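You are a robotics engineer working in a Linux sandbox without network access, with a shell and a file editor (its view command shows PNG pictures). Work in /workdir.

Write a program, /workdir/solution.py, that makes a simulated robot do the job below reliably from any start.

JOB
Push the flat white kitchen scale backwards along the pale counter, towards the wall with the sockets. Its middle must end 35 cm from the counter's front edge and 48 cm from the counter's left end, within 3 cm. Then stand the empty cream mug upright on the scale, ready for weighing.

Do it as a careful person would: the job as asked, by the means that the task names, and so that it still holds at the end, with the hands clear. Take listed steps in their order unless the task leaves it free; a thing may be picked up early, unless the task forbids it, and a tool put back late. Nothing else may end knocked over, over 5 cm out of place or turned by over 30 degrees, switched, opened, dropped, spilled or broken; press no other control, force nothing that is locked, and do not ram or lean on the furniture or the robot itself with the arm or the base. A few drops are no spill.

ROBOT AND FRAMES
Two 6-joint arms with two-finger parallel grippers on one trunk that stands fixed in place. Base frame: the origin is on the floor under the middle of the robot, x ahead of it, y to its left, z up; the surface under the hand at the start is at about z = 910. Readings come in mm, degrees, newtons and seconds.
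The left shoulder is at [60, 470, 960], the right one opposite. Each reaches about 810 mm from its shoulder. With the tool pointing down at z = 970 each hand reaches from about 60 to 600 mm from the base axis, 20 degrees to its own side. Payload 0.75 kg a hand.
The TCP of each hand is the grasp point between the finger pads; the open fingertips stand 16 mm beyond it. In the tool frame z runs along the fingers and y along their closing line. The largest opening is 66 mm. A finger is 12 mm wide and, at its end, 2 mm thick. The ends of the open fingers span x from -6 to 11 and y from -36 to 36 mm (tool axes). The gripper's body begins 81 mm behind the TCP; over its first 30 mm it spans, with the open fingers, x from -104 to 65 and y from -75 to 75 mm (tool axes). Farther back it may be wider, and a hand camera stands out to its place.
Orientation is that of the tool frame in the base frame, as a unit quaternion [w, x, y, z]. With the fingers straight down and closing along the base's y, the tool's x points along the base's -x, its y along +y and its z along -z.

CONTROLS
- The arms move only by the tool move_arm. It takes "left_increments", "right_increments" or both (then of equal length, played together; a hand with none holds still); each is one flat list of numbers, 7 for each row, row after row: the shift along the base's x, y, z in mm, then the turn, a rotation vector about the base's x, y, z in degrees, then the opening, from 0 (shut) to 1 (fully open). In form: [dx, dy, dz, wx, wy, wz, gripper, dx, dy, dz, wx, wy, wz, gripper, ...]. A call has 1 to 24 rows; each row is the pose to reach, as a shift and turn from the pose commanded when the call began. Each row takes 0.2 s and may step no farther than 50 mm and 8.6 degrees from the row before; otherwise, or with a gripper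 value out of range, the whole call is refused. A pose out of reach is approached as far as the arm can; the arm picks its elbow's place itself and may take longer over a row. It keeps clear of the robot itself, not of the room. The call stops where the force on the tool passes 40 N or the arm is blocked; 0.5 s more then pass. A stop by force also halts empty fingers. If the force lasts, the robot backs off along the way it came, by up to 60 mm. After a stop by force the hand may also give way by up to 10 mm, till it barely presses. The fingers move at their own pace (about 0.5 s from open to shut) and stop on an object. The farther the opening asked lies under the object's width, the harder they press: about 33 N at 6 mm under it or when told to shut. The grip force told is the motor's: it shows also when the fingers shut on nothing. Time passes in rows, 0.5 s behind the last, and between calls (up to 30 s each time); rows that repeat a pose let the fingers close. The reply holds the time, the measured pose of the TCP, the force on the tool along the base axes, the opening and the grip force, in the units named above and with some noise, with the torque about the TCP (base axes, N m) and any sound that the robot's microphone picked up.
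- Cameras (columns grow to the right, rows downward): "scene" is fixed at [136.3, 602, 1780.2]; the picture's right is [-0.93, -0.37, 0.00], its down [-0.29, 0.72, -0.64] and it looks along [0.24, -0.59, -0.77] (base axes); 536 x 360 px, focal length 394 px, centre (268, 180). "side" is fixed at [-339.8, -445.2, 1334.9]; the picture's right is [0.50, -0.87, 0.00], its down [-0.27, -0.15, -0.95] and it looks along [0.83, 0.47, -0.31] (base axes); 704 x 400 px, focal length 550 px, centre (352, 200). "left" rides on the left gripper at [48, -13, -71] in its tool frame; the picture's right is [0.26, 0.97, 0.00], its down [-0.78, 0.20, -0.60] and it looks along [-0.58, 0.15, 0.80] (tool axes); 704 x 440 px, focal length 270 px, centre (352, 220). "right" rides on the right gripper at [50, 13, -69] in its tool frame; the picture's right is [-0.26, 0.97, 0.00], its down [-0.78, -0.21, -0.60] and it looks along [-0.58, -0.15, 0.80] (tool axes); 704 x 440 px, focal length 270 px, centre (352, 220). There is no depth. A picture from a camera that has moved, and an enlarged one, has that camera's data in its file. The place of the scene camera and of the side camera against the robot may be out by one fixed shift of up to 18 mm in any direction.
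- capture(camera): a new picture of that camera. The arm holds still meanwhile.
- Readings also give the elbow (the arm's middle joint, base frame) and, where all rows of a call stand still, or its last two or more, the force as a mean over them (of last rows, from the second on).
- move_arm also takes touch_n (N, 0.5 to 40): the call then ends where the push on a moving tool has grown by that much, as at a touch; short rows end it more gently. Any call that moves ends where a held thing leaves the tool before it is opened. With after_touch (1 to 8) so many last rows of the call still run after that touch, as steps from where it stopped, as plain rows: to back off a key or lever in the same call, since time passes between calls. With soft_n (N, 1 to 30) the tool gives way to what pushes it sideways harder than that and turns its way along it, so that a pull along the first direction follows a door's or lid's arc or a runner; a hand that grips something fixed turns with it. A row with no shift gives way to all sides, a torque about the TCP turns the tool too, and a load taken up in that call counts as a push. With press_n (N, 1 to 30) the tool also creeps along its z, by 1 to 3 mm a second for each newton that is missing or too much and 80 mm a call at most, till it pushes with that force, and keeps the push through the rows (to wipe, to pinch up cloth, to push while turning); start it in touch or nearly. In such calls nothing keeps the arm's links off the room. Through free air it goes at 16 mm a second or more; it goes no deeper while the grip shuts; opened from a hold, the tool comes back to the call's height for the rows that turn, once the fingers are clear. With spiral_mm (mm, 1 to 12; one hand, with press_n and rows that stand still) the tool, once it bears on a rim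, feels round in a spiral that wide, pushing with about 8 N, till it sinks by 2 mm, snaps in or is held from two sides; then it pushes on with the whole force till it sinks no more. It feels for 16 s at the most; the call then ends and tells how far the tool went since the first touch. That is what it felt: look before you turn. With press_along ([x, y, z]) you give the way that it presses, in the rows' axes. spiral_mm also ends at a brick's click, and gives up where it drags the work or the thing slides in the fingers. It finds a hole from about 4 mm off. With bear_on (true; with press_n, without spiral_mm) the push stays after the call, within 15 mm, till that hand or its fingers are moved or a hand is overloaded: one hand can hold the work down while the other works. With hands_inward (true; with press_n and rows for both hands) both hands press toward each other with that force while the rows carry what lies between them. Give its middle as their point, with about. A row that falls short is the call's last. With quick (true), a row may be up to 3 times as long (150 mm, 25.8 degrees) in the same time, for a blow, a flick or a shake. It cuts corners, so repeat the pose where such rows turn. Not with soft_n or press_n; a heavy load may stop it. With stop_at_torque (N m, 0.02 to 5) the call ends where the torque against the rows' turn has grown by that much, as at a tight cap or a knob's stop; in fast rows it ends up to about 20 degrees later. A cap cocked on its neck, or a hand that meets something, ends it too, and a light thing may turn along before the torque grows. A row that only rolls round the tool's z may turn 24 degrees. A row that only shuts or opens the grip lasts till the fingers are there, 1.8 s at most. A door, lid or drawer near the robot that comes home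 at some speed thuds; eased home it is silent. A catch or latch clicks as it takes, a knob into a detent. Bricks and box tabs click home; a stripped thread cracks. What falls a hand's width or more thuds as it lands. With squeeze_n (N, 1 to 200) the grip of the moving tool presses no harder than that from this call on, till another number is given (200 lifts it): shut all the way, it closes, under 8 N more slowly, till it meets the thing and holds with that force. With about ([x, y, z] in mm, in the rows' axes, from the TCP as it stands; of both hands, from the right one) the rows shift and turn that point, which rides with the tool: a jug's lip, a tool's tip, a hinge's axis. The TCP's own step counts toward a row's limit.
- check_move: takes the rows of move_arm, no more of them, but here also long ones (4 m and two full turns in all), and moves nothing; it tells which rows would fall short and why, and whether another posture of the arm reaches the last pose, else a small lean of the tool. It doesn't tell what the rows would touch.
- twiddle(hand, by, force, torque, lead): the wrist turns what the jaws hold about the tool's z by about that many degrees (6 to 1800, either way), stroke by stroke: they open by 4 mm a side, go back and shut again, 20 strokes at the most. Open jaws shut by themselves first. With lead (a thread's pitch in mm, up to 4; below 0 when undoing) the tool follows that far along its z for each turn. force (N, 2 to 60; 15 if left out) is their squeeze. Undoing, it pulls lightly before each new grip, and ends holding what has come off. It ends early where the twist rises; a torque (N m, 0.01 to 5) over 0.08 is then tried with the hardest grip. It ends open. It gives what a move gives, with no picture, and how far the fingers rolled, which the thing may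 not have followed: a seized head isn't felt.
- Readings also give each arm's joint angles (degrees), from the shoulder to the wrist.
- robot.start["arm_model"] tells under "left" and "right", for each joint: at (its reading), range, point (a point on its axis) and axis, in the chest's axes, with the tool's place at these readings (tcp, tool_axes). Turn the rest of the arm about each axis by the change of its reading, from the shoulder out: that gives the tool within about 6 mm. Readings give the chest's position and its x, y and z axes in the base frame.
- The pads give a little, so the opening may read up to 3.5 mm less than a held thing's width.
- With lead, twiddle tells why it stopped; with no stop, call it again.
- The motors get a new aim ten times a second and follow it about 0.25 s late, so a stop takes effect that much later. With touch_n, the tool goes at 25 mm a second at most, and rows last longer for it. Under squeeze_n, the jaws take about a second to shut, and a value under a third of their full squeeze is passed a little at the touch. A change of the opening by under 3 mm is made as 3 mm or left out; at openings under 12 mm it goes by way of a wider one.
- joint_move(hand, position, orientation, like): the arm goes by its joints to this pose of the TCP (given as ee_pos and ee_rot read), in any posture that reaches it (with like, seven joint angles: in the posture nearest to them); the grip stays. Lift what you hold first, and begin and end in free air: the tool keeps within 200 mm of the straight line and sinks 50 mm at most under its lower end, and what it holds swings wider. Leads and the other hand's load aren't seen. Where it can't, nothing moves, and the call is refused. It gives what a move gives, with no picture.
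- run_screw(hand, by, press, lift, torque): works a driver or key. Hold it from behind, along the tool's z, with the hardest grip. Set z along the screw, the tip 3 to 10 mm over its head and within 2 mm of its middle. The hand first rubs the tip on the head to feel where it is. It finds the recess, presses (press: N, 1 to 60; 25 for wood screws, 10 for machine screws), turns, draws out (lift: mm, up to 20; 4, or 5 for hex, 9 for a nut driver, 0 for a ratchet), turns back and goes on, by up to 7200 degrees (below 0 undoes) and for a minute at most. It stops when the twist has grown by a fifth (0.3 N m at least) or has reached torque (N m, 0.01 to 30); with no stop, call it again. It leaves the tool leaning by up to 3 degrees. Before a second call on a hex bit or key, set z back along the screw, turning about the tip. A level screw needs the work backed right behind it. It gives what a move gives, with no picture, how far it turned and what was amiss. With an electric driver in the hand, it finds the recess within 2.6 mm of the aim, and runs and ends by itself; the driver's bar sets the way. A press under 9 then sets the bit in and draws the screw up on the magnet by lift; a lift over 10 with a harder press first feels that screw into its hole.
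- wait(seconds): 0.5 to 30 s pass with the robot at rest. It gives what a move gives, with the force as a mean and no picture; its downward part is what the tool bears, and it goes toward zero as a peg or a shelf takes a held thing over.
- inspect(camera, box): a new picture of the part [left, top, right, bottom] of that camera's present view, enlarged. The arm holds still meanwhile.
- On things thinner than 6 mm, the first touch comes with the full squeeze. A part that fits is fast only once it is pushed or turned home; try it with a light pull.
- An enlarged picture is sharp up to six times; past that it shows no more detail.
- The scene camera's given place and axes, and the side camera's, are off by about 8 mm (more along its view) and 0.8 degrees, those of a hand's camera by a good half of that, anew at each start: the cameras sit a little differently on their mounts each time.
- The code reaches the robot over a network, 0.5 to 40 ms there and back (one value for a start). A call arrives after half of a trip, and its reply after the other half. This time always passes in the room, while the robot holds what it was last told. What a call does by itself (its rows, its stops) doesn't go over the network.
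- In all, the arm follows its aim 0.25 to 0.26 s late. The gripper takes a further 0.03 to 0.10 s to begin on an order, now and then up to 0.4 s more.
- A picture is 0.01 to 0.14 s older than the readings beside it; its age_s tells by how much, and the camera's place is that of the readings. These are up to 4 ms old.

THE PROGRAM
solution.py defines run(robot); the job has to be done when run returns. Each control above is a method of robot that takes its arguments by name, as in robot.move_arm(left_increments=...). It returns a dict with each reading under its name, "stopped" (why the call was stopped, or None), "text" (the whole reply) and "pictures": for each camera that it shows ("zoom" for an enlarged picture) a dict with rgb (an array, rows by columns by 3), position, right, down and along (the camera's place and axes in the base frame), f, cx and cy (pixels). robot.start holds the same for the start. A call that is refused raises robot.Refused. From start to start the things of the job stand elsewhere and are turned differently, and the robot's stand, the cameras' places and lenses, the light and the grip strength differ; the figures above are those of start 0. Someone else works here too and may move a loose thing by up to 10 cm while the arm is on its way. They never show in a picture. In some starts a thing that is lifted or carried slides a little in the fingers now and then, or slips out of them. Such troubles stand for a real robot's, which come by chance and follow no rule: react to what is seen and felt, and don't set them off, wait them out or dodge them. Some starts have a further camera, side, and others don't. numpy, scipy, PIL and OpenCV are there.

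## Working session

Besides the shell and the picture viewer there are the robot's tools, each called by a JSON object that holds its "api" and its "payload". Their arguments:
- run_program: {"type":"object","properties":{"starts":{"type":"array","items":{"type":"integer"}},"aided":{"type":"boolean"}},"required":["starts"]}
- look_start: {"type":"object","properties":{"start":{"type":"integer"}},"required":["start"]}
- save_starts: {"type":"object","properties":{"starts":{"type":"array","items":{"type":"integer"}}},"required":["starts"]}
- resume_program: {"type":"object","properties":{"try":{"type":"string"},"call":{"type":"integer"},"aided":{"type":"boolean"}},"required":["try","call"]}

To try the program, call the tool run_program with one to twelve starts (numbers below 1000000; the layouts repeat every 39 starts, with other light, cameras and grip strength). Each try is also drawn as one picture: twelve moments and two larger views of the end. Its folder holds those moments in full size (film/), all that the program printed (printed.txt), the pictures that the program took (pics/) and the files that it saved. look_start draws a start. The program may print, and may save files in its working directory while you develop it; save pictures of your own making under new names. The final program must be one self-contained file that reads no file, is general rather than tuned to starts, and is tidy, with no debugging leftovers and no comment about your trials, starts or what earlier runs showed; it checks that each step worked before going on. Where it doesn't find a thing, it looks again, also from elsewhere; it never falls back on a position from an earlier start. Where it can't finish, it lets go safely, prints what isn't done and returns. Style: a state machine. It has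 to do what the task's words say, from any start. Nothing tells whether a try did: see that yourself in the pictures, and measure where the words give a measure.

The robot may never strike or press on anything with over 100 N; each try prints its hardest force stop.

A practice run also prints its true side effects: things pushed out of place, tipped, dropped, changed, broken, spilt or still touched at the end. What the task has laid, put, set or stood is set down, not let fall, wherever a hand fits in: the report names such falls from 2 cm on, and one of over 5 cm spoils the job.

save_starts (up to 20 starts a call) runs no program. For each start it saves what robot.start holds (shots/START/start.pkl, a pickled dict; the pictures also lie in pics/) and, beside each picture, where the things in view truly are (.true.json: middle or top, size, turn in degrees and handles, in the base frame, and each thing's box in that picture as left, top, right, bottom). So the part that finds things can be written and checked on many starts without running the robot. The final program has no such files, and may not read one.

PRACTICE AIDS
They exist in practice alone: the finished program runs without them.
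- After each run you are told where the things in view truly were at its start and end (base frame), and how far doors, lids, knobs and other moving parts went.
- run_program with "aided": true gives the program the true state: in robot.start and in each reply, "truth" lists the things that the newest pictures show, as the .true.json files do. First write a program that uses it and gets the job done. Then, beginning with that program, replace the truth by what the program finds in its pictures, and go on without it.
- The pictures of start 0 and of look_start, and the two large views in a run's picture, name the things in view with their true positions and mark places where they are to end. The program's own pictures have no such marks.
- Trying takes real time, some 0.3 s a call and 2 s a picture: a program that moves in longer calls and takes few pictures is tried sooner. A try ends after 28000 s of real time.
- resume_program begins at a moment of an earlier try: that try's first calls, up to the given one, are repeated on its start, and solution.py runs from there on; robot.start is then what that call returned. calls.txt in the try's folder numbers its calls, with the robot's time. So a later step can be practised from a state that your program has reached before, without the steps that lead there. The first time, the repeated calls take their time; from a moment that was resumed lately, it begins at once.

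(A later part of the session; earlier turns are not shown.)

```bash
cd /workdir; cat dev/p8_job.py; cat dev/trace.py
```

```text
# ---------------------------------------------------------------- moving and looking

class Setback(Exception):
    """A step went otherwise than planned; the job looks afresh and goes on from what it sees."""


class Hands:
    """Moves the arms and takes pictures."""

    def __init__(self, robot):
        self.robot = robot
        self.arms = self.left, self.right = Arm("left", robot.start), Arm("right", robot.start)

    def read(self, reply):
        for arm in self.arms:
            arm.read(reply)
        return reply

    def capture(self, camera):
        return self.robot.capture(camera=camera)["pictures"][camera]

    def look(self, arm):
        return arm.view(self.capture(arm.name))

    def play(self, arm, path):
        """Moves along a path of joints; False if the robot stopped on the way."""
        aims = arm.aims([*path, path[-1]])
        for first in range(0, len(aims), 24):
            rows = arm.rows(aims[first:first + 24])
            if self.read(self.robot.move_arm(**{arm.name + "_increments": rows}))["stopped"]:
                arm.halt()
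                return False
        return True

    def move(self, arm, way):
        """Moves through the air on the path that way() gives. As friction alone can stop it, it tries again."""
        held, patience = arm.holds(), 6
        while patience > 0:
            before, arrived = arm.position, self.play(arm, way())
            if held and not arm.holds():
                raise Setback("the mug slipped out")
            if arrived:
                return arm.learn_sag()
            patience -= 1 if norm(arm.position - before) > 5 else 2
        raise Setback(f"the {arm.name} hand was stopped on its way")

    def glide(self, arm, position, axes, step=25.0):
        self.move(arm, lambda: arm.line(position, axes, step))

    def settle(self, arm, position, axes, step=15.0):
        for _ in range(3):
            self.glide(arm, position, axes, step)
            if norm(arm.position - position) < 3:
                break
        if norm(arm.position - position) > 10:
            raise Setback(f"the {arm.name} hand doesn't get to its place")

    def feel_down(self, arm, position, axes):
        """Lowers the hand till something holds it back, as it should near this pose, and eases off there.

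        The soft joints keep the touch light; the nearer the shoulder, the stiffer they are and the shorter the steps."""
        self.glide(arm, position + 12 * UP, axes, 8.0)
        step = np.interp(norm(position[:2] - arm.shoulder[:2]), [300, 550], [4.5, 8.0])
        for depth in np.arange(step - 12, 32, step):
            before, aim = arm.position[2], position - depth * UP
            arrived = self.play(arm, arm.line(aim, axes, 4.0))
            behind = arm.position[2] - aim[2]
            stalled = depth > 0 and before - arm.position[2] < 0.3 * step and behind > 0.9 * step
            if behind > 3 and arm.force[2] > 19 or stalled and (arrived or step < 6):
                arm.heading_for = arm.joints
                self.play(arm, [arm.joints])
                return
        raise Setback(f"the {arm.name} hand felt nothing under it")

    def travel(self, arm, room, position, axes):
        """Goes to a pose: straight where that is short and clear, else by way of the free air."""
        positions, turns = map(np.array, zip(*between((arm.position, arm.axes), (position, axes), 25.0)))
        hull = placed(arm.hull(), positions, turns)
        if (len(positions) > 7 or room.clearance(hull).min() < 15 or hull[..., 2].min() < SCALE_Z + 25
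                or arm.solve(positions, turns)[1].min() < 5):
            if not in_free_air(placed(arm.hull(), arm.position, arm.axes)):
                self.glide(arm, way_out(arm, room, arm.position, arm.axes), arm.axes)
            entry = way_out(arm, room, position, axes)
            arm.sag *= min(1, rad(1.5) / (np.abs(arm.sag).max() + 1e-9))
            self.move(arm, lambda: arm.swing(entry, axes))
            if norm(entry - position) < 1:
                return
        self.glide(arm, position, axes)

    def park(self, arm, room):
        position = np.array([270.0, 480.0 * arm.side, FREE_AIR_Z + 85])
        if norm(arm.position - position) > 40:
            self.travel(arm, room, position, tool_axes(0.0, rad(10)))

    def look_from(self, arm, room, pose, tried):
        """Takes a picture from a pose, with the other arm out of the way, and notes its eye as tried."""
        if pose is None:
            raise Setback("there is no place to look from")
        self.park(self.right if arm is self.left else self.left, room)
        self.travel(arm, room, *pose)
        view = self.look(arm)
        tried.append(view.position)
        return view

    def grip(self, arm, opening):
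        arm.opening = opening
        self.read(self.robot.move_arm(**{arm.name + "_increments": arm.rows([arm.aim] * 4)}))


# ---------------------------------------------------------------- the job

class Job:
    """The state machine. Each state is a method that gives the next state, or None at the end."""
    MOST_STEPS, MOST_SETBACKS, MOST_PUSHES = 110, 10, 9

    def __init__(self, robot):
        self.hands = Hands(robot)
        self.scale = self.goal = self.mug = self.plan = self.pinch = None
        self.mug_seen = False
        self.other_mugs, self.corners, self.glares, self.failed_eyes = [], [], [], []
        self.pushes = self.setbacks = 0
        self.undone = ["the scale isn't at its place", "the mug isn't on the scale"]

    def run(self):
        state = self.search
        for _ in range(self.MOST_STEPS):
            try:
                state = state()
            except (Setback, self.hands.robot.Refused) as trouble:
                print(f"{state.__name__}: {trouble}")
                self.setbacks += 1
                state = self.recover if self.setbacks <= self.MOST_SETBACKS else None
            if state is None:
                break
        for step in (self.let_go, self.park):
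            try:
                step()
            except (Setback, self.hands.robot.Refused) as trouble:
                print(f"{step.__name__}: {trouble}")
        print("Not done: " + "; ".join(self.undone) if self.undone else "Done.")

    # ------------------------------------------------------------ what is known

    def room(self, *mugs):
        glare = np.median(self.glares, 0) if self.glares else None
        return Room(self.goal, (*self.other_mugs, *filter(None, mugs)), glare)

    def sight_scale(self, view, around):
        """Fits the scale in a picture from high up, and notes where the lamp's glare falls."""
        glare = find_glare(view)
        if glare is not None:
            self.glares.append(glare)
        fit = find_scale(view, around, (260, 280))
        if fit is None:
            self.hands.left.distrust()
        return fit

    def corner_guess(self, attempt):
        """Where the counter's corner was seen, or else one of the places beyond the things on it where it may be."""
        if self.corners and attempt % 4 != 3:
            return self.corners[-1]
        nearest = max([self.scale.xy[1] + 480, *(mug.xy[1] + 130 for mug in self.room(self.mug).mugs)])
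        return np.array([COUNTER_FRONT, nearest + (0, 100, 200, 50, -100)[attempt % 5]])

    def note_mugs(self, view):
        middle = np.array([COUNTER_FRONT + 230, view.position[1]])
        for kind, mug in find_mugs(view, self.scale, middle, (230, 480))[::-1]:
            known = [self.mug] if kind == "cream" else self.other_mugs
            for old in filter(None, known):
                if mug.yaw is None and norm(old.xy - mug.xy) < 25:
                    mug.yaw = old.yaw
            if kind == "cream":
                self.mug, self.mug_seen = mug, True
            else:
                self.other_mugs = [old for old in known if norm(old.xy - mug.xy) > 120] + [mug]

    # ------------------------------------------------------------ states that look

    def search(self):
        """Finds the scale: where it was last, where the fixed cameras suggest, or anywhere along the counter."""
        hands, arm, tried = self.hands, self.hands.left, []
        middle = np.array([COUNTER_FRONT + 190, 0.0])
        guesses = [guess for camera in ("scene", "side") if camera in hands.robot.start["pictures"]
                   for guess in scale_candidates(View.of(hands.capture(camera)), middle, (230, 450)) if guess[0] > 0.8]
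        places = [self.scale, *(place for _, place in sorted(guesses, key=lambda guess: -guess[0])[:1])]
        for spot in [place.xy for place in places if place] + [middle + [0, y] for y in (-150, 50, -270, 200, -50)]:
            needed, wanted = (at_height(spot + radius * RING[::6], SCALE_Z) for radius in (115, 210))
            room = self.room(self.mug)
            fit = self.sight_scale(hands.look_from(arm, room, overhead_pose(arm, room, needed, wanted, tried), tried), spot)
            if fit:
                view, self.scale, _ = fit
                arm.trust(view)
                self.note_mugs(view)
                return self.survey
        raise Setback("the scale isn't to be seen")

    def survey(self):
        """Measures the scale's place from the counter's corner; two pictures must agree on that corner."""
        arm, misses, self.mug_seen = self.hands.left, 0, False
        for attempt in range(8):
            room = self.room(self.mug)
            pose = survey_pose(arm, room, self.scale, self.corner_guess(attempt), self.failed_eyes)
            read = self.hands.look_from(arm, room, pose, self.failed_eyes)
            fit = self.sight_scale(read, self.scale.xy)
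            if fit is None:
                misses += 1
                if misses == 3:
                    return self.search
                continue
            view, self.scale, marks = fit
            self.note_mugs(view)
            measured = measure_counter(read, view, self.scale, marks, self.room(self.mug).mugs)
            if measured:
                view, self.scale, corner, doubt = measured
                agreed = any(norm(corner - earlier) < 25 for earlier in self.corners)
                self.corners.append(corner)
                if agreed and doubt < 5 + attempt and ("logo" in marks or attempt > 2):
                    arm.trust(view)
                    self.note_mugs(view)
                    self.goal, self.failed_eyes = corner + GOAL_FROM_CORNER, []
                    return self.find_mug
        raise Setback("the counter's corner isn't to be made out")

    def find_mug(self):
        """Looks down at the cream mug till its place, its handle and its neighbours are known."""
        arm, tried = self.hands.left, []
        spots = [self.mug.xy] if self.mug else []
        spots += [np.array([COUNTER_FRONT + 130, self.goal[1] + y]) for y in (250, 80, 380, -100)] + [self.scale.xy]
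        for looks in range(9):
            if self.mug_seen and (on_scale(self.mug, self.scale) or self.mug.yaw is not None and (self.other_mugs or looks > 1)):
                return self.choose
            if self.mug_seen and looks > 3:
                self.mug.yaw = bearing(self.mug.xy - tried[-1][:2])
                return self.choose
            if not (self.mug_seen or spots):
                break
            spot = self.mug.xy if self.mug_seen else spots.pop(0)
            needed, wanted = (at_height(spot + radius * RING[::6], COUNTER_Z + MUG_HEIGHT) for radius in (75, 170))
            room = self.room(self.mug)
            self.note_mugs(self.hands.look_from(arm, room, overhead_pose(arm, room, needed, wanted, tried), tried))
        raise Setback("the cream mug isn't to be seen standing")

    def choose(self):
        """Judges what is still to do, and plans the next push or carry."""
        arms, miss = self.hands.arms, norm(self.goal - self.scale.xy)
        loaded = on_scale(self.mug, self.scale)
        self.undone = ([f"the scale is {miss:.0f} mm from its place"] * int(miss > GOAL_TOLERANCE)
                       + ["the mug isn't on the scale"] * (not loaded))
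        if miss > (GOAL_TOLERANCE if loaded else 11 + 1.5 * self.pushes) and self.pushes < self.MOST_PUSHES:
            self.plan = None if loaded else plan_push(arms, self.room(self.mug), self.scale)
            if self.plan:
                return self.push
            if miss > GOAL_TOLERANCE - 8:
                self.plan = plan_clearing(arms, self.room(), self.scale, self.mug)
                if self.plan:
                    return self.pick_up
        if loaded:
            return None
        self.plan = plan_loading(arms, self.room(), self.scale, self.mug)
        return self.plan and self.pick_up

    # ------------------------------------------------------------ states that push the scale

    def push(self):
        """Checks the scale from close by, which also shows how the hand stands, and brings the hand before it."""
        hands, push, arm, tried = self.hands, self.plan, self.plan.arm, []
        room, planned = self.room(self.mug), self.scale
        arm.distrust()
        for attempt in range(4):
            pose = close_pose(arm, room, *push.pose(planned, RUN_UP[1, 0]), scale_marks(planned), (70, 260), tried)
            fit = find_scale(hands.look_from(arm, room, pose, tried), planned.xy, (230, 230))
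            if fit and ("logo" in fit[2] or attempt):
                break
        else:
            raise Setback("the scale doesn't show from close by")
        view, self.scale, _ = fit
        twist = wrap(planned.yaw - self.scale.yaw)
        seen = Place(Place(view.pivot[:2], twist).outward(self.scale.xy - view.pivot[:2]), planned.yaw)
        if norm(seen.xy - planned.xy) > 2 * FRAME_SLACK or abs(twist) > rad(9):
            raise Setback("the scale isn't where it was")
        arm.trust(view.corrected(0.0, twist * UP))
        self.scale, push.start = seen, planned.xy
        hands.travel(arm, room, *push.pose(seen, *RUN_UP[0]))
        self.check_scale(arm)
        return self.feel_height

    def check_scale(self, arm):
        """Makes sure that the scale lies where the hand is making for, and refines its place."""
        drift = scale_drift(self.hands.look(arm), self.scale, 15)
        if drift is None:
            raise Setback("the scale isn't before the fingers")
        self.scale = Place(self.scale.xy + drift, self.scale.yaw)

    def feel_height(self):
        """The scale is too flat for the height that pictures give, so the fingertips find it by a light touch."""
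        hands, push, arm = self.hands, self.plan, self.plan.arm
        position, axes = push.touch_pose(self.scale)
        hands.glide(arm, position + 24 * UP, axes)
        self.check_scale(arm)
        hands.feel_down(arm, position, axes)
        arm.correct(at_height(arm.position[:2], position[2]), arm.axes)
        hands.glide(arm, position + 32 * UP, axes)
        return self.shove

    def shove(self):
        """Slides the scale in short strokes, for as long as a look after each shows that it goes along."""
        hands, push, arm = self.hands, self.plan, self.plan.arm
        for station in RUN_UP[:-1]:
            hands.glide(arm, *push.pose(self.scale, *station), 12.0)
            self.check_scale(arm)
        start, way, stops = self.scale, unit(push.shift), 0
        hands.glide(arm, *push.pose(start, *RUN_UP[-1]), 8.0)
        self.pushes += 1
        length = max(norm(push.shift) - max((start.xy - push.start) @ way - FRAME_SLACK, 0), 0)
        for along in np.linspace(0, length, 2 + int(length / 30)):
            position, axes = push.pose(start, along, 1.5 * stops)
            arrived = hands.play(arm, arm.line(position, axes, 8.0))
            behind = position - arm.position
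            self.scale = Place(start.xy + max(along - behind[:2] @ way, 0) * way, start.yaw)
            stops += not arrived
            if stops > 2 or scale_drift(hands.look(arm), self.scale, 14) is None:
                break
            if arrived and norm(behind) < 15:
                arm.learn_sag()
        for station in RUN_OUT:
            hands.glide(arm, *push.pose(self.scale, *station), 12.0)
        return self.survey

    # ------------------------------------------------------------ states that move the mug

    def sight_mug(self, view):
        """Refines the mug's place and the hand's pose from a close picture; False if the mug doesn't show."""
        for score, xy in rim_candidates(view, self.mug.xy, (130, 130), self.mug.rim)[:4]:
            seen = replace(self.mug, xy=xy)
            kind, near = mug_kind(view, seen), norm(xy - self.mug.xy) < 2 * FRAME_SLACK
            fit = score > 0.4 and (kind == "cream" or near and kind is None) and fit_mug(view, seen)
            if fit:
                view, self.mug = fit
                if not near:
                    self.mug.yaw = None
                    raise Setback("the mug isn't where it was")
                self.plan.pinch.arm.trust(view)
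                return True
        return False

    def pick_up(self):
        """Checks the mug from close by and pinches its wall."""
        hands, carry, pinch, arm, tried = self.hands, self.plan, self.plan.pinch, self.plan.pinch.arm, []
        room, rim = self.room(self.mug), at_height(self.mug.xy + MUG_RADIUS * RING[::6], self.mug.rim)
        arm.distrust()
        for _ in range(3):
            pose = close_pose(arm, room, *pinch.pose(self.mug.xy, self.mug.rim, carry.heading), rim, (70, 200), tried)
            if self.sight_mug(hands.look_from(arm, room, pose, tried)):
                break
        else:
            raise Setback("the mug doesn't show from close by")
        hands.glide(arm, *pinch.clear_of(*pinch.pose(self.mug.xy, self.mug.rim, carry.heading)), 15.0)
        self.sight_mug(hands.look(arm))
        self.pinch = pinch
        hands.settle(arm, *pinch.pose(self.mug.xy, self.mug.rim, carry.heading), 10.0)
        hands.grip(arm, 0.0)
        if not arm.holds():
            raise Setback("the fingers missed the mug's wall")
        return self.carry

    def carry(self):
        """Lifts the mug a little and takes it over its target in stages, higher once it has slid in the fingers."""
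        hands, pinch, arm = self.hands, self.pinch, self.pinch.arm
        xy, rims, headings = self.plan.way(self.mug, self.scale)
        hands.settle(arm, *pinch.pose(xy[0], rims[0], headings[0]), 8.0)
        for part in np.array_split(np.arange(1, len(xy)), 1 + len(xy) // 4):
            lift = np.clip(1.3 * mug_droop(hands.look(arm), pinch.held()), 0, 14)
            path = arm.solve(*pinch.pose(xy[part], rims[part] + lift, headings[part]))[0]
            self.mug = replace(self.mug, xy=xy[part].mean(0))
            hands.move(arm, lambda: path[np.argmin(norm(path - arm.joints)):])
        return self.set_down

    def set_down(self):
        """Lowers the mug till it stands, and lets it go."""
        carry = self.plan
        self.hands.feel_down(self.pinch.arm, *self.pinch.pose(carry.target.xy, carry.target.rim, carry.heading + carry.turn))
        self.mug = replace(carry.target, yaw=self.mug.yaw + carry.turn)
        self.release()
        return self.survey

    def release(self):
        pinch, arm, self.pinch = self.pinch, self.pinch.arm, None
        self.hands.grip(arm, FULL_OPENING)
        self.hands.glide(arm, *pinch.clear_of(arm.position, arm.axes), 10.0)

    # ------------------------------------------------------------ states after a setback and at the end

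    def recover(self):
        self.let_go()
        return self.survey if self.scale else self.search

    def let_go(self):
        """Sets down what the hand may hold, just where it is."""
        if self.pinch:
            arm = self.pinch.arm
            with suppress(Setback):
                if arm.holds():
                    self.hands.feel_down(arm, arm.position - 12 * UP, arm.axes)
            self.release()

    def park(self):
        for arm in self.hands.arms:
            self.hands.park(arm, self.room(self.mug))


def run(robot):
    Job(robot).run()

_run=run
def run(robot):
    spy=Spy(robot); job=Job(spy); T=spy.truth; out=open('trace.txt','w')
    def log(*a): print(*a,file=out,flush=True)
    def ncall(): return sum(n not in('mark','start') for n,_,_ in spy.log)
    def clock(): return [r['clock'] for _,_,r in spy.log if 'clock' in r][-1]
    def truth():
        s=''
        if 'kitchen scale' in T:
            S=true_scale(T); s+=f' |TS{S.xy}{np.degrees(S.yaw):.0f}'
            if job.scale is not None: s+=f' d{job.scale.xy-S.xy}{np.degrees(wrap(job.scale.yaw-S.yaw)):.1f}'
        if 'cream' in T:
            M=true_mug(T['cream']); s+=f' TM{M.xy} z{T["cream"]["foot_top_z"][0]} t{T["cream"]["tilt"]}'
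            if job.mug is not None: s+=f' d{job.mug.xy-M.xy}{None if job.mug.yaw is None else round(np.degrees(wrap(job.mug.yaw-M.yaw)))}'
        return s
    now=['']
    def wrap_state(n):
        f=getattr(job,n)
        def g(*a):
            now[0]=n; extra=''
            p=job.plan
            if n=='push': extra=f' {p.arm.name} hold{np.degrees(p.hold.yaw):.0f} tilt{np.degrees(p.tilt):.0f} shift{p.shift}'
            if n=='pick_up': extra=f' {p.pinch.arm.name} s{p.pinch.side} t{np.degrees(p.pinch.tilt):.0f} h{np.degrees(p.heading):.0f} turn{np.degrees(p.turn):.0f} to{p.target.xy}{p.target.rim}'
            if n=='choose': extra=f' miss{job.goal-job.scale.xy} others{[m.xy for m in job.other_mugs]}'
            log(f'#{ncall()} {clock():.0f}s {n.upper()}{extra}{truth()}')
            try: return f(*a)
            except Exception as e: log('  !!',repr(e)); raise
        g.__name__=n; setattr(job,n,g)
    for n in STATES:
        if hasattr(job,n): wrap_state(n)
    h=job.hands; cap=h.capture; play=h.play
    def capture(camera):
        spy.mark(now[0],errors={a.name:(a.shift.copy(),a.twist.copy()) for a in h.arms}); p=cap(camera); log(f'  #{ncall()} pic {camera}{truth()}'); return p
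    h.capture=capture
    def play_(arm,path):
        ok=play(arm,path); P=arm.pose(path[-1])[0]; r=spy.log[-1][2]
        if not ok or now[0] in VERBOSE or norm(arm.position-P)>15: log(f'  #{ncall()} mv {arm.name[0]} at{arm.position} err{arm.position-P} F{np.array(r[arm.name+"_force"])} w{arm.width}',f'BIG sag{np.degrees(arm.sag)}' if norm(arm.position-P)>15 else '','' if ok else 'STOP '+r['stopped'][:70])
        return ok
    h.play=play_
    for a in h.arms:
        def tr(view,a=a,f=a.trust):
            P=a.position.copy(); A=a.axes.copy(); f(view); log(f'    trust {a.name[0]} dP{a.position-P} dA{np.degrees(rotation_vector(a.axes@A.T))} tw{np.degrees(rotation_vector(a.twist))} tcp{a.position-a.reading[0]} cal{a.calibrated}')
        a.trust=tr
    try: job.run()
    except Exception: log(traceback.format_exc()); print('CRASH',traceback.format_exc()[-400:])
    finally:
        log(f'#{ncall()} {clock():.0f}s END{truth()}'); spy.save()
STATES='search survey find_mug choose push feel_height shove pick_up carry set_down recover right_mug'.split()
VERBOSE=('push','feel_height','shove','pick_up','carry','set_down')
```

```bash
cd /workdir; cat dev/p1_head.py dev/p2_view.py dev/p3_scale.py
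```

```text
"""Pushes the kitchen scale to its place on the counter, then stands the cream mug on it.

Lengths are in mm and angles in radians, in the base frame unless a name says otherwise.
The arms' readings are a little off, so every contact is aimed from a close picture in which
the thing itself shows how the hand really stands.
"""
from contextlib import suppress
from dataclasses import dataclass, replace
from itertools import permutations, product

import cv2
import numpy as np
from scipy.optimize import least_squares
from scipy.spatial.transform import Rotation

rad = np.radians
UP = np.array([0.0, 0.0, 1.0])

COUNTER_Z = 910.0
COUNTER_FRONT = 275.0
LAMP_HEIGHT = 1400.0
FREE_AIR_X, FREE_AIR_Z = 520.0, COUNTER_Z + 145.0

# The front edge is rounded: its middle lies this far behind the outline that shows from above.
EDGE_ROUNDING = 8.0
GOAL_FROM_CORNER = np.array([350.0 + EDGE_ROUNDING, -480.0])
GOAL_TOLERANCE = 30.0

# The scale's own axes: x from the display to the logo, y to the left, origin in its middle.
SCALE_HALF = np.array([110.0, 85.0])
SCALE_CORNER_RADIUS = 20.0
SCALE_Z = COUNTER_Z + 18.0
DISPLAY, DISPLAY_HALF = np.array([-86.0, 0.0]), np.array([12.0, 30.0])
BUTTON, BUTTON_RADIUS = np.array([-86.0, -55.0]), 8.8
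LOGO, LOGO_HALF = np.array([92.0, 0.0]), np.array([3.0, 20.5])

MUG_RADIUS, MUG_WALL, MUG_HEIGHT, HANDLE_REACH = 39.0, 4.0, 95.0, 77.0
MUG_DEPTH = 89.0

# Corners of the open finger on the tool's +y side: back root, back tip, front tip, front root.
FINGER = np.array([[18.0, 63.0, -42.0], [8.4, 33.0, 16.0], [-2.0, 33.0, 16.0], [-23.0, 38.5, -42.0]])
FULL_OPENING = 66.0

# How far a hand's camera may be from its reading: in height, and tilted about x and y.
CAMERA_SLACK = np.array([6.0, rad(3), rad(3)])
# How far the places may differ that two postures give for one thing.
FRAME_SLACK = 16.0


# ---------------------------------------------------------------- geometry

def turn(axis, angle):
    """Rotation matrices about the x (0), y (1) or z (2) axis."""
    angle = np.asarray(angle, float)
    i, j = (axis + 1) % 3, (axis + 2) % 3
    m = np.zeros(angle.shape + (3, 3))
    m[..., axis, axis] = 1.0
    m[..., i, i] = m[..., j, j] = np.cos(angle)
    m[..., j, i], m[..., i, j] = np.sin(angle), -np.sin(angle)
    return m


def rotation(vector):
    return Rotation.from_rotvec(vector).as_matrix()


def rotation_vector(matrix):
    return Rotation.from_matrix(matrix).as_rotvec()


def wrap(angle):
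    return (angle + np.pi) % (2 * np.pi) - np.pi


def norm(v):
    return np.linalg.norm(v, axis=-1)


def unit(v):
    return v / np.maximum(norm(v), 1e-9)[..., None]


def direction(angle):
    return np.stack([np.cos(angle), np.sin(angle)], -1)


def bearing(v):
    return np.arctan2(v[..., 1], v[..., 0])


def at_height(xy, z):
    xy = np.asarray(xy, float)
    return np.stack(np.broadcast_arrays(xy[..., 0], xy[..., 1], z), -1)


def grid(*axes):
    return np.stack(np.meshgrid(*axes, indexing="ij"), -1)


def span(half, step):
    count = int(round(half / step))
    return np.arange(-count, count + 1) * float(step)


@dataclass
class Place:
    """A position and a heading on the counter."""
    xy: np.ndarray
    yaw: float = 0.0

    def outward(self, local):
        return self.xy + np.asarray(local) @ turn(2, self.yaw)[:2, :2].T

    def inward(self, xy):
        return (np.asarray(xy) - self.xy) @ turn(2, self.yaw)[:2, :2]


@dataclass
class Mug(Place):
    """A standing mug: its axis, the bearing of its handle (None if unknown) and its rim's height."""
    rim: float = COUNTER_Z + MUG_HEIGHT

    def distance(self, points):
        above = points[..., 2] - self.rim
        body = np.hypot(np.maximum(norm(points[..., :2] - self.xy) - MUG_RADIUS, 0), np.maximum(above, 0))
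        return np.minimum(body, self.handle_distance(points))

    def handle_distance(self, points):
        if self.yaw is None:
            level = norm(points[..., :2] - self.xy) - HANDLE_REACH
        else:
            local = self.inward(points[..., :2])
            level = np.hypot(local[..., 0] - np.clip(local[..., 0], MUG_RADIUS, HANDLE_REACH - 6), local[..., 1]) - 6
        return np.hypot(np.maximum(level, 0), np.maximum(points[..., 2] - self.rim + 8, 0))

# ---------------------------------------------------------------- pictures

@dataclass
class View:
    """A picture with its camera. tone is the logarithm of the colours, which evens out the light;
    free is one where the picture may be used; pivot is the TCP, about which the camera's errors turn it."""
    tone: np.ndarray
    position: np.ndarray
    pivot: np.ndarray
    axes: np.ndarray
    focal: float
    centre: np.ndarray
    free: np.ndarray

    @classmethod
    def of(cls, picture):
        tone = np.log(np.asarray(picture["rgb"], np.float32) + 10.0)
        axes = np.array([picture["right"], picture["down"], picture["along"]], float).T
        position = np.array(picture["position"], float)
        return cls(tone, position, position, rotation(rotation_vector(axes)), picture["f"],
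                   np.array([picture["cx"], picture["cy"]]) - 0.5, np.ones(tone.shape[:2], np.float32))

    def corrected(self, shift, twist):
        turned, pivot = rotation(twist), self.pivot + shift
        return replace(self, position=pivot + turned @ (self.position - self.pivot), pivot=pivot, axes=turned @ self.axes)

    def project(self, points):
        local = (points - self.position) @ self.axes
        return self.centre + self.focal * local[..., :2] / np.maximum(local[..., 2:], 1e-3)

    def sees(self, points):
        return pick(self.free, self.project(points)) > 0.99

    def tones(self, points):
        return pick(self.tone, self.project(points))[self.sees(points)]

    def outline(self, points):
        return cv2.convexHull(np.clip(self.project(points.reshape(-1, 3)), -2e4, 2e4).astype(np.int32))

    def without(self, points):
        """The view with what lies within these points left out."""
        return replace(self, free=cv2.fillConvexPoly(self.free.copy(), self.outline(points), 0))

    def pixel_size(self, point):
        return float((point - self.position) @ self.axes[:, 2]) / self.focal


def pick(image, pixels):
    """The image's values at these pixels, zero outside it."""
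    flat = np.clip(pixels, -1e4, 1e4).reshape(-1, 2).astype(np.float32)
    rows = np.pad(flat, ((0, -len(flat) % 1024), (0, 0))).reshape(-1, 1024, 2)
    values = cv2.remap(image, rows, None, cv2.INTER_LINEAR)
    return values.reshape((-1,) + image.shape[2:])[:len(flat)].reshape(pixels.shape[:-1] + image.shape[2:])


def blur(image, sigma):
    return cv2.GaussianBlur(image, (0, 0), sigma)


def grey(tone):
    return tone.mean(-1)


def green(tone):
    return tone[..., 1] - (tone[..., 0] + tone[..., 2]) / 2


def yellow(tone):
    return (tone[..., 0] + tone[..., 1]) / 2 - tone[..., 2]


def peak_offset(before, peak, after):
    """Where a parabola through three samples peaks, from the middle one."""
    return np.clip(0.5 * (after - before) / np.maximum(2 * peak - before - after, 1e-9), -0.5, 0.5)


def across(view, points, tangents):
    """Pixels of points on a contour and the contour's normals in the picture."""
    pixels = view.project(points)
    along = unit(view.project(points + 0.5 * tangents) - pixels)
    return pixels, np.stack([along[..., 1], -along[..., 0]], -1)


def steps(image, pixels, normals, width=1.0):
    return pick(image, pixels + width * normals) - pick(image, pixels - width * normals)


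def nearest_edges(response, pixels, normals, reach):
    """Where the response peaks along each normal, within reach pixels, and how strongly."""
    offsets = span(reach + 0.5, 0.5)
    values = response(pixels[:, None] + offsets[:, None] * normals[:, None], normals[:, None])
    best = 1 + np.argmax((values * np.exp(-0.5 * (offsets / reach) ** 2))[:, 1:-1], 1)
    before, peak, after = (values[np.arange(len(best)), best + k] for k in (-1, 0, 1))
    return pixels + (offsets[best] + 0.5 * peak_offset(before, peak, after))[:, None] * normals, peak


def find_glare(view):
    """The lamp's mirror image, far under the counter, from the dazzling spot that it makes on it; or None."""
    cells = at_height(grid(COUNTER_FRONT + np.arange(0, 400, 4.0), view.position[1] + span(300, 4)), COUNTER_Z)
    brightness = blur(pick(view.tone.min(-1), view.project(cells)) * view.sees(cells), 2.0)
    spot = cells[np.unravel_index(np.argmax(brightness), brightness.shape)]
    if brightness.max() < max(np.log(235), np.median(brightness[view.sees(cells)]) + 0.2):
        return None
    return spot + (spot - view.position) * LAMP_HEIGHT / (view.position[2] - COUNTER_Z)


def finger_contour():
    """Points and tangents on the fingers' outlines near their tips, the finger to their right."""
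    points, tangents = [], []
    for side in (1, -1):
        root, back, front, toe = FINGER * [1, side, 1]
        for a, b, reach in ((back, root, 0.5), (front, back, 0.8), (front, toe, 0.4)):
            sense = -side if b is toe else side
            for share in np.linspace(0.2 if b is back else 0.04, reach, 9):
                points.append(a + share * (b - a))
                tangents.append(sense * unit(b - a))
    return np.array(points), np.array(tangents)


def mount_shift(view):
    """How far a hand's camera (a view in tool axes) is off its mount, from the open fingers; or None."""
    image = grey(blur(view.tone, 1.0))
    points, tangents = finger_contour()
    shifts = grid(span(14, 1.25), span(12, 1.25), span(16, 2)).reshape(-1, 3)
    pixels, normals = across(view, points - shifts[:, None], tangents)
    score = np.minimum(steps(image, pixels, normals, 3.5), 0.6).mean(1)
    shift = shifts[np.argmax(score)]
    for reach in (4, 2):
        pixels, normals = across(view, points - shift, tangents)
        edges, strength = nearest_edges(lambda p, n: steps(image, p, n), pixels, normals, reach)
        weight = np.clip(strength / 0.3, 0, 1)
        fit = least_squares(lambda s: weight * ((view.project(points - s) - edges) * normals).sum(1),
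                            shift, loss="cauchy")
        shift = fit.x
    agree = ((strength > 0.2) & (np.abs(fit.fun) < 1.5)).reshape(6, -1).mean(1)
    return shift if agree.min() > 0.5 and agree.mean() > 0.8 else None



# ---------------------------------------------------------------- finding the scale

def scale_outline(count=48, margin=0.0):
    ring = direction((np.arange(count) + 0.5) * 2 * np.pi / count)
    return np.sign(ring) * (SCALE_HALF - SCALE_CORNER_RADIUS) + (SCALE_CORNER_RADIUS + margin) * ring


def scale_print(local, softness, digits_half=15.0):
    """How dark and how green the scale's top is at these points of it."""
    def box(middle, half):
        return np.prod(1 / (1 + np.exp(np.clip((np.abs(local - middle) - half) / softness, -30, 30))), -1)

    def disc(middle, radius):
        return 1 / (1 + np.exp(np.clip((norm(local - middle) - radius) / softness, -30, 30)))

    display, digits = box(DISPLAY, DISPLAY_HALF), box(DISPLAY, [7.0, digits_half])
    dark = (0.35 * display + 0.4 * digits + 1.2 * disc(BUTTON, BUTTON_RADIUS) - 0.5 * disc(BUTTON, 3.5)
            + 0.35 * box(LOGO, LOGO_HALF))
    return dark.astype(np.float32), display.astype(np.float32)


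def correlate(image, template):
    return cv2.matchTemplate(np.ascontiguousarray(image, np.float32), template, cv2.TM_CCOEFF_NORMED)


def scale_candidates(view, around, reach):
    """Likely places of the scale with their scores, by its green display with the dark button beside it."""
    step, middle = 2.5, DISPLAY + [0.0, -17.0]
    smooth = blur(view.tone, 0.7)
    cells = around + grid(span(reach[0], step), span(reach[1], step))
    pixels = view.project(at_height(cells, SCALE_Z))
    free = (pick(view.free, pixels) > 0.99).astype(np.float32)
    greenness = green(pick(smooth, pixels)) * free
    greenness = free * (blur(greenness, 3) / (blur(free, 3) + 1e-3) - blur(greenness, 16) / (blur(free, 16) + 1e-3))
    peaks = np.argwhere((greenness == cv2.dilate(greenness, np.ones((15, 15)))) & (greenness > 0.005))
    dark, display = scale_print(middle + grid(span(17.5, step), span(55, step)), 1.0)
    window = middle + grid(span(17.5 + 10, step), span(55 + 25, step)) - DISPLAY
    yaws = rad(np.arange(-180, 180, 6))
    found = []
    for peak in sorted(map(tuple, peaks), key=lambda p: -greenness[p])[:25]:
        points = cells[peak] + np.einsum("kij,abj->kabi", turn(2, yaws)[:, :2, :2], window)
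        tones = pick(smooth, view.project(at_height(points, SCALE_Z)))
        scores = np.array([correlate(-grey(t), dark) + correlate(green(t), display) for t in tones]) / 2
        k, i, j = np.unravel_index(np.argmax(scores), scores.shape)
        offset = (np.array([i, j]) - (np.array(scores.shape[1:]) - 1) / 2) * step
        found.append((scores[k, i, j], Place(Place(cells[peak], yaws[k]).outward(offset - DISPLAY), yaws[k])))
    return sorted(found, key=lambda f: -f[0])


# Marks on the scale's top: middle, height, half size of the patch round it, blur for matching.
SCALE_MARKS = {"left end": (DISPLAY + [0, 28], SCALE_Z, (17, 9), 1.0),
               "right end": (DISPLAY - [0, 26], SCALE_Z, (17, 7.5), 1.0),
               "button": (BUTTON, SCALE_Z + 1.8, (13, 13), 1.0),
               "logo": (LOGO, SCALE_Z, (9, 30), 2.0)}


def mark_point(scale, name):
    return at_height(scale.outward(SCALE_MARKS[name][0]), SCALE_MARKS[name][1])


def match_mark(view, scale, name, reach):
    """The point at which one of the scale's marks shows, within reach mm of its expected place; or None."""
    middle, height, half, smoothing = SCALE_MARKS[name]
    step, size = 0.5, view.pixel_size(mark_point(scale, name))
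    window = middle + grid(span(half[0] + reach, step), span(half[1] + reach, step))
    pixels = view.project(at_height(scale.outward(window), height))
    patch, image = middle + grid(span(half[0], step), span(half[1], step)), blur(-grey(pick(view.tone, pixels)), smoothing)
    scores = max((correlate(image, scale_print(patch, max(0.35, 0.55 * size), digits)[0]) for digits in (15.0, 25.0)), key=np.max)
    covered = (pick(view.free, pixels) < 0.99).astype(np.float32)
    scores[cv2.matchTemplate(covered, np.ones(patch.shape[:2], np.float32), cv2.TM_CCORR) > 0.5] = -1
    i, j = np.unravel_index(np.argmax(scores), scores.shape)
    if not (0 < i < len(scores) - 1 and 0 < j < len(scores[0]) - 1 and scores[i, j] > 0.6):
        return None
    cell = np.array([i + peak_offset(*scores[i - 1:i + 2, j]), j + peak_offset(*scores[i, j - 1:j + 2])])
    return at_height(scale.outward(middle + (cell - (np.array(scores.shape) - 1) / 2) * step), height)


def scale_drift(view, scale, reach):
    """How far the scale's button, or else its green display, lies from where it should.

    None if it isn't within reach of there; zero if the picture doesn't cover that place."""
    button = match_mark(view, scale, "button", reach)
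    if button is not None:
        return (button - mark_point(scale, "button"))[:2]
    patch, offsets = grid(span(DISPLAY_HALF[0] + 5, 1), span(DISPLAY_HALF[1] + 5, 1)), grid(span(reach, 1), span(reach, 1))
    window = DISPLAY + grid(span(DISPLAY_HALF[0] + 5 + reach, 1), span(DISPLAY_HALF[1] + 5 + reach, 1))
    pixels = view.project(at_height(scale.outward(window), SCALE_Z))
    free = (pick(view.free, pixels) > 0.99).astype(np.float32)
    tint = green(pick(blur(view.tone, 1.0), pixels)) * free
    inside = (np.abs(patch) <= DISPLAY_HALF).all(-1).astype(np.float32)
    (within, covered), (around, rim) = ([cv2.matchTemplate(image, part, cv2.TM_CCORR) for image in (tint, free)]
                                        for part in (inside, 1 - inside))
    if covered[reach, reach] < 0.55 * inside.sum():
        return np.zeros(2)
    score = within / np.maximum(covered, 0.5 * inside.sum()) - around / np.maximum(rim, 1)
    offset = offsets[np.unravel_index(np.argmax(score), score.shape)]
    return scale.outward(offset) - scale.xy if score.max() > 0.015 and np.abs(offset).max() < reach else None


def mark_errors(view, scale, marks):
    noise = 0.2 + 0.1 / abs(view.pixel_size(at_height(scale.xy, SCALE_Z)))
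    return np.concatenate([view.project(mark_point(scale, name)) - pixel for name, pixel in marks.items()]) / noise


def fit_scale(view, scale, nod):
    """Refines the scale's place and the camera's height and tilt together, from a first guess of how the camera nods.

    Gives the corrected view, the place and the pixels of the marks that were found; or None."""
    def unpack(p):
        return view.corrected(p[3] * UP, [p[4], p[5], 0.0]), Place(p[:2], p[2])

    twist = nod * unit(np.cross(UP, mark_point(scale, "button") - view.position))
    rays = (at_height(scale.outward([DISPLAY, BUTTON]), SCALE_Z) - view.position) @ rotation(twist).T
    eye = view.corrected(0.0, twist).position
    display, button = eye[:2] + rays[:, :2] * (SCALE_Z - eye[2]) / np.minimum(rays[:, 2:], -1.0)
    yaw = bearing(button - display) - bearing(BUTTON - DISPLAY)
    p = np.array([*Place(display, yaw).outward(-DISPLAY), wrap(yaw), 0.0, *twist[:2]])
    found = None
    for reaches in ((9, 9, 9, 0), (3, 3, 3, 45), (2, 2, 2, 3)):
        points = {name: match_mark(*unpack(p), name, reach) for name, reach in zip(SCALE_MARKS, reaches) if reach}
        marks = {name: unpack(p)[0].project(point) for name, point in points.items() if point is not None}
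        if len(marks) < 2:
            break
        fit = least_squares(lambda p: np.concatenate([mark_errors(*unpack(p), marks), p[3:] / CAMERA_SLACK]),
                            p, x_scale=[1, 1, 0.01, 1, 0.01, 0.01])
        p = fit.x
        if len(marks) > 2 and fit.cost < 15:
            found = (*unpack(p), marks)
    return found


def find_scale(view, around, reach):
    """The best fit of the scale in a hand's picture, or None."""
    places = [place for score, place in scale_candidates(view, around, reach)[:3] if score > 0.4]
    fits = []
    for place, nod in product(places, rad([0, 4, -4, 8, -8])):
        fits += filter(None, [fit_scale(view, place, nod)])
        if fits and len(fits[-1][2]) == len(SCALE_MARKS):
            break
    return max(fits, key=lambda fit: len(fit[2]) + 0.5 * ("logo" in fit[2]), default=None)
```

```bash
cd /workdir; cat dev/p4_corner.py dev/p5_mug.py
```

```text
# ---------------------------------------------------------------- finding the counter's corner

def edge_contrast(smooth, pixels, normals):
    """The change of colour across a contour; soft shading counts for little."""
    return steps(smooth, pixels, normals, 1.6) - 0.15 * steps(smooth, pixels, normals, 6.0)


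def edge_map(view, smooth, frame, xs, ys, axis):
    """For points of the counter's plane: how surely an edge along one of the frame's axes passes there,
    with plain counter inside it, and whether the point is in sight."""
    pixels, normals = across(view, at_height(frame.outward(grid(xs, ys)), COUNTER_Z), turn(2, frame.yaw)[:, axis])
    seen = (pick(view.free, pixels + 6 * normals) > 0.99) & (pick(view.free, pixels - 14 * normals) > 0.99)
    change, inside = (norm(cv2.blur(step * seen[..., None], (1, 5) if axis == 0 else (5, 1))) for step in
                      (edge_contrast(smooth, pixels, normals), steps(smooth, pixels - 9 * normals, normals, 4.5)))
    return np.clip((change - 0.025) / 0.05, 0, 1) * np.clip((0.2 - inside) / 0.1, 0, 1) * seen, seen


def share(sure, seen, axis, least):
    return sure.sum(axis) / np.maximum(seen.sum(axis), least)


def find_front(view, smooth, scale):
    """A point and the heading of the counter's front edge: the first long edge in front of the scale."""
    xs, ys, yaws = np.arange(-500.0, -20.0, 2.0), np.arange(-150.0, 400.0, 5.0), rad(span(10, 0.5))
    lines = np.array([share(*edge_map(view, smooth, Place(scale.xy, yaw), xs, ys, 1), 1, 40) for yaw in yaws])
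    strong = np.flatnonzero(lines.max(0) > max(0.6, 0.75 * lines.max()))
    if not len(strong):
        return None
    near = slice(max(strong[-1] - 9, 0), strong[-1] + 1)
    k, i = np.unravel_index(np.argmax(blur(lines, 1.0)[:, near]), lines[:, near].shape)
    return Place(Place(scale.xy, yaws[k]).outward([xs[near][i], 0.0]), yaws[k])


def find_corner(view, smooth, front, mugs):
    """Where the front edge ends, to the left of the mugs, and another edge runs back from it; or None."""
    ys = np.arange(150.0, 900.0, 2.0)
    sure, seen = edge_map(view, smooth, front, span(8, 2), ys, 1)
    runs, known = sure.max(0) * seen.all(0), seen.all(0)
    before = np.array([share(runs[max(j - 45, 0):j], known[max(j - 45, 0):j], 0, 20) for j in range(len(ys))])
    after = np.array([share(runs[j + 5:j + 85], known[j + 5:j + 85], 0, 25) for j in range(len(ys))])
    ends = share(*edge_map(view, smooth, front, np.arange(15.0, 200.0, 5.0), ys, 0), 0, 16)
    score = blur((ends + 0.5 * before - 0.5 * after)[None], 1.0)[0]
    score[ys < max((front.inward(mug.xy)[1] + 15 for mug in mugs), default=0)] = 0
    return Place(front.outward([0.0, ys[np.argmax(score)]]), front.yaw) if score.max() > 0.85 else None


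def measure_counter(read, view, scale, marks, mugs):
    """Fits the scale, the counter's two edges and the camera together; the robot faces the counter squarely.

    read is the view as it was taken, view the one corrected by the scale's marks.
    Gives the view, the scale, the corner and how many mm the scale's distance from it may be off; or None."""
    tilt = np.array([view.pivot[2] - read.pivot[2], *rotation_vector(view.axes @ read.axes.T)[:2]])
    view = view.without(at_height(scale.outward(scale_outline(margin=8)), [[COUNTER_Z], [SCALE_Z]]))
    for mug in mugs:
        view = view.without(mug_body(mug))
    smooth = blur(view.tone, 0.8)
    front = find_front(view, smooth, scale)
    corner = front and find_corner(view, smooth, front, mugs)
    if corner is None:
        return None
    local = np.concatenate([grid([0.0], -np.arange(15.0, 700.0, 8.0))[0], grid(np.arange(20.0, 260.0, 5.0), [0.0])[:, 0]])
    on_front = local[:, 0] == 0
    tangents = np.where(on_front[:, None], [0.0, 1.0, 0.0], [1.0, 0.0, 0.0])

    def unpack(p):
        return view.corrected(p[5] * UP, [p[6], p[7], 0.0]).corrected(0.0, p[8] * UP), Place(p[:2], p[2]), p[3:5]

    def errors(p):
        seen, place, xy = unpack(p)
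        misses = weight * ((seen.project(at_height(xy + local, COUNTER_Z)) - edges) * normals).sum(1)
        return np.concatenate([0.5 * np.arctan(misses), mark_errors(seen, place, marks), (p[5:8] + tilt) / CAMERA_SLACK])

    squared = Place(view.pivot[:2], corner.yaw)
    p = np.array([*squared.xy + squared.inward(scale.xy), scale.yaw - corner.yaw,
                  *squared.xy + squared.inward(corner.xy), 0.0, 0.0, 0.0, -corner.yaw])
    for reach in (4, 2):
        pixels, normals = across(unpack(p)[0], at_height(p[3:5] + local, COUNTER_Z), tangents)
        edges, strength = nearest_edges(lambda q, n: norm(edge_contrast(smooth, q, n)), pixels, normals, reach)
        free = pick(view.free, pixels + 5 * normals) * pick(view.free, pixels - 5 * normals) > 0.99
        weight = np.clip((strength - 0.03) / 0.06, 0, 1) * free
        fit = least_squares(errors, p, x_scale=[1, 1, 0.01, 1, 1, 1, 0.01, 0.01, 0.01])
        p = fit.x
    good = (weight > 0.3) & (np.abs(fit.fun[:len(local)]) < 0.4)
    if any(good[part].sum() < max(least, 0.5 * free[part].sum()) for part, least in ((on_front, 20), (~on_front, 10))):
        return None
    spread = np.linalg.inv(fit.jac.T @ fit.jac)
    seen, place, xy = unpack(p)
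    return replace(seen, free=read.free), place, xy, np.sqrt(np.trace(spread[:2, :2] + spread[3:5, 3:5] - 2 * spread[:2, 3:5]))


# ---------------------------------------------------------------- finding the mugs

RING = direction(np.arange(48) * 2 * np.pi / 48)


def rim_candidates(view, around, reach, height):
    """Middles of circles as wide as a mug's rim at this height, the roundest first."""
    step = 1.5
    cells = around + grid(span(reach[0] + 45, step), span(reach[1] + 45, step))
    pixels = view.project(at_height(cells, height))
    free = cv2.erode((pick(view.free, pixels) > 0.99).astype(np.float32), np.ones((5, 5)))
    dx, dy = np.gradient(blur(pick(view.tone, pixels), 1.0), axis=(0, 1))
    weight = free / ((dx ** 2 + dy ** 2).sum(-1) + 0.02 ** 2)
    offsets = grid(span(45, step), span(45, step))
    band = np.exp(-0.5 * ((norm(offsets) - MUG_RADIUS + MUG_WALL / 2) / 2.5) ** 2)
    band, twice = band / band.sum(), 2 * bearing(offsets)
    score = (cv2.filter2D((dx ** 2 - dy ** 2).sum(-1) * weight, -1, band * np.cos(twice))
             + cv2.filter2D((2 * dx * dy).sum(-1) * weight, -1, band * np.sin(twice)))
    score /= np.maximum(cv2.filter2D(free, -1, band), 0.6)
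    peaks = np.argwhere((score == cv2.dilate(score, np.ones((15, 15)))) & (score > 0.15))
    return sorted(((score[tuple(p)], cells[tuple(p)]) for p in peaks), key=lambda c: -c[0])[:8]


def mug_body(mug):
    return at_height(mug.xy + (MUG_RADIUS + 2) * RING, [[mug.rim], [mug.rim - MUG_HEIGHT]])


def counter_tones(view, mug):
    points = at_height(mug.xy + np.concatenate([r * RING for r in (55, 80, 105, 130, 155)]), COUNTER_Z)
    return view.without(mug_body(mug)).tones(points[points[:, 0] > COUNTER_FRONT + 15])


def mug_kind(view, mug):
    """Tells "cream" from "other" mugs by their colours against the counter's; None if it is no mug."""
    around = counter_tones(view, mug)
    inside = view.tones(at_height(mug.xy + np.concatenate([r * RING for r in (24, 28, 32)]), mug.rim))
    outside = view.tones(at_height(mug.xy + MUG_RADIUS * RING, [[mug.rim - 4], [mug.rim - 25], [mug.rim - 50]]))
    if min(len(around), len(inside), len(outside)) < 20:
        return None
    creamy = np.percentile(yellow(inside), 25) - np.median(yellow(around))
    bluish = np.median(yellow(around)) - np.percentile(yellow(outside), 8)
    shaded = np.median(grey(around)) - np.median(grey(inside))
    if creamy > (0.06 if mug.rim < SCALE_Z + MUG_HEIGHT else 0.025) and bluish < 0.07 and shaded > 0.15:
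        return "cream"
    return "other" if creamy > -0.08 and bluish > 0.13 and shaded > 0 else None


def find_handle(view, mug, sign):
    """The bearing of a handle that is more (sign 1) or less (-1) yellow than what lies beside it; or None."""
    angles = rad(np.arange(0, 360, 3))
    arc = np.array([[48, 12], [54, 13], [60, 16], [66, 23], [70, 33], [71, 45]])
    local = arc[:, None, :1] * [1, 0] + np.array([0, 13, -13])[:, None] * [0, 1]
    points = at_height(mug.xy + np.einsum("kij,abj->kabi", turn(2, angles)[:, :2, :2], local), mug.rim - arc[:, 1:])
    tint = sign * pick(yellow(blur(view.tone, 1.0)), view.project(points))
    seen = view.without(mug_body(mug)).sees(points).all(-1)
    ridge = tint[..., 0] - (tint[..., 1:].max(-1) + tint[..., 1:].mean(-1)) / 2
    score = blur(np.tile(share(np.clip(ridge, -0.2, 0.2) * seen, seen, 1, 4), 3)[None], 1.5)[0, len(angles):-len(angles)]
    best = np.argmax(score)
    elsewhere = np.abs(wrap(angles - angles[best])) > rad(25)
    clear = score[best] > max(0.03, 2.2 * score[elsewhere].max()) and (seen.sum(1) >= 3).mean() > 0.6
    return wrap(angles[best]) if clear else None


def mug_contour(eye, mug):
    """Points and tangents of the edges that a mug shows to an eye, and which of them lie inside it.

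    The tangents run so that the mug's middle is on the same side of all of them."""
    radial, tangents = at_height(RING, 0.0), at_height(RING @ [[0, -1], [1, 0]], 0.0)
    lip = at_height(mug.xy, mug.rim - MUG_WALL / 2) + (MUG_RADIUS - MUG_WALL / 2) * radial
    near_side = ((eye - lip) * radial).sum(1) > 0
    lip = lip + np.where(near_side, -1, 1)[:, None] * MUG_WALL / 2 * unit(np.cross(eye - lip, tangents))
    floor = at_height(mug.xy + (MUG_RADIUS - MUG_WALL) * RING, mug.rim - MUG_DEPTH)
    crossing = floor + (eye - floor) * MUG_DEPTH / (eye[2] - floor[0, 2])
    in_sight = norm(crossing[:, :2] - mug.xy) < MUG_RADIUS - 2.5 * MUG_WALL
    parts = [(lip, tangents, near_side), (floor[in_sight], tangents[in_sight], np.ones(in_sight.sum(), bool))]
    offset = eye[:2] - mug.xy
    if norm(offset) > 2 * MUG_RADIUS:
        for side in (1, -1):
            flank = mug.xy + MUG_RADIUS * direction(bearing(offset) + side * np.arccos(MUG_RADIUS / norm(offset)))
            parts.append((at_height(flank, mug.rim - np.arange(10.0, 80.0, 7.0)), np.tile(-side * UP, (10, 1)), np.zeros(10, bool)))
    return map(np.concatenate, zip(*parts))


def fit_mug(view, mug):
    """Refines a mug's place and the camera's height and tilt together. Gives view and mug, or None."""
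    def unpack(p):
        return view.corrected(p[2] * UP, [p[3], p[4], 0.0]), replace(mug, xy=p[:2])

    def response(pixels, normals):
        return np.where(inner[:, None], 0.5 * steps(grey(smooth), pixels, normals, 1.2), -steps(creaminess, pixels, normals, 1.2))

    def errors(p):
        misses = ((unpack(p)[0].project(points + at_height(p[:2] - now.xy, 0.0)) - edges) * normals).sum(1)
        return np.concatenate([np.arctan(weight * misses / (0.6 + 0.4 / size)), p[2:] / CAMERA_SLACK])

    size = view.pixel_size(at_height(mug.xy, mug.rim))
    smooth = blur(view.tone, max(0.8, 0.6 / size))
    creaminess = np.tanh((yellow(smooth) - np.median(yellow(counter_tones(view, mug))) - 0.06) / 0.06) * 0.06
    p = np.array([*mug.xy, 0.0, 0.0, 0.0])
    for reach in (6.0, 4.0, 2.0):
        seen, now = unpack(p)
        points, tangents, inner = mug_contour(seen.position, now)
        pixels, normals = across(seen, points, tangents)
        edges, strength = nearest_edges(response, pixels, normals, max(reach / size, 2.0))
        free = pick(view.free, pixels + 3 * normals) * pick(view.free, pixels - 3 * normals) > 0.99
        weight = np.clip(strength / 0.04, 0, 1) * free
        fit = least_squares(errors, p, x_scale=[1, 1, 1, 0.01, 0.01])
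        p = fit.x
    good = ((weight > 0.4) & (np.abs(fit.fun[:len(weight)]) < 0.7))[:len(RING)]
    return unpack(p) if good.sum() > max(18, 0.6 * free[:len(RING)].sum()) else None


def mug_droop(view, mug):
    """How much lower than it should a held mug hangs, from its near lip, which shows light against the shade inside."""
    near = RING[((view.position[:2] - mug.xy - MUG_RADIUS * RING) * RING).sum(1) > 0]
    drops = np.arange(-6.0, 21.0, 0.5)
    lips = at_height(mug.xy + (MUG_RADIUS - MUG_WALL / 2) * near, mug.rim - drops[:, None])
    outside, inside = (pick(grey(blur(view.tone, 1.5)), view.project(lips + offset * UP)) for offset in (-1.5, 1.5))
    seen = view.sees(lips + 3 * UP)
    score = blur(share(np.clip(outside - inside, -0.25, 0.25) * seen, seen, 1, 5)[None], 2.0)[0]
    return drops[np.argmax(score)] if score.max() > 0.06 else 0.0


def find_mugs(view, scale, around, reach):
    """The standing mugs in a picture, as pairs of kind and mug: those on the counter, the clearest first, then one on the scale."""
    found = []
    for rim, middle, extent in ((COUNTER_Z + MUG_HEIGHT, around, reach), (SCALE_Z + MUG_HEIGHT, scale.xy, (70, 70))):
        for score, xy in rim_candidates(view, middle, extent, rim):
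            mug = Mug(xy, None, rim)
            stands = (np.abs(scale.inward(xy)) < SCALE_HALF).all() == (rim > COUNTER_Z + MUG_HEIGHT)
            kind = mug_kind(view, mug) if score > 0.5 and stands else None
            if kind and all(norm(mug.xy - other.xy) > 1.7 * MUG_RADIUS for _, other in found):
                found.append((kind, replace(mug, yaw=find_handle(view, mug, 1 if kind == "cream" else -1))))
    return found
```

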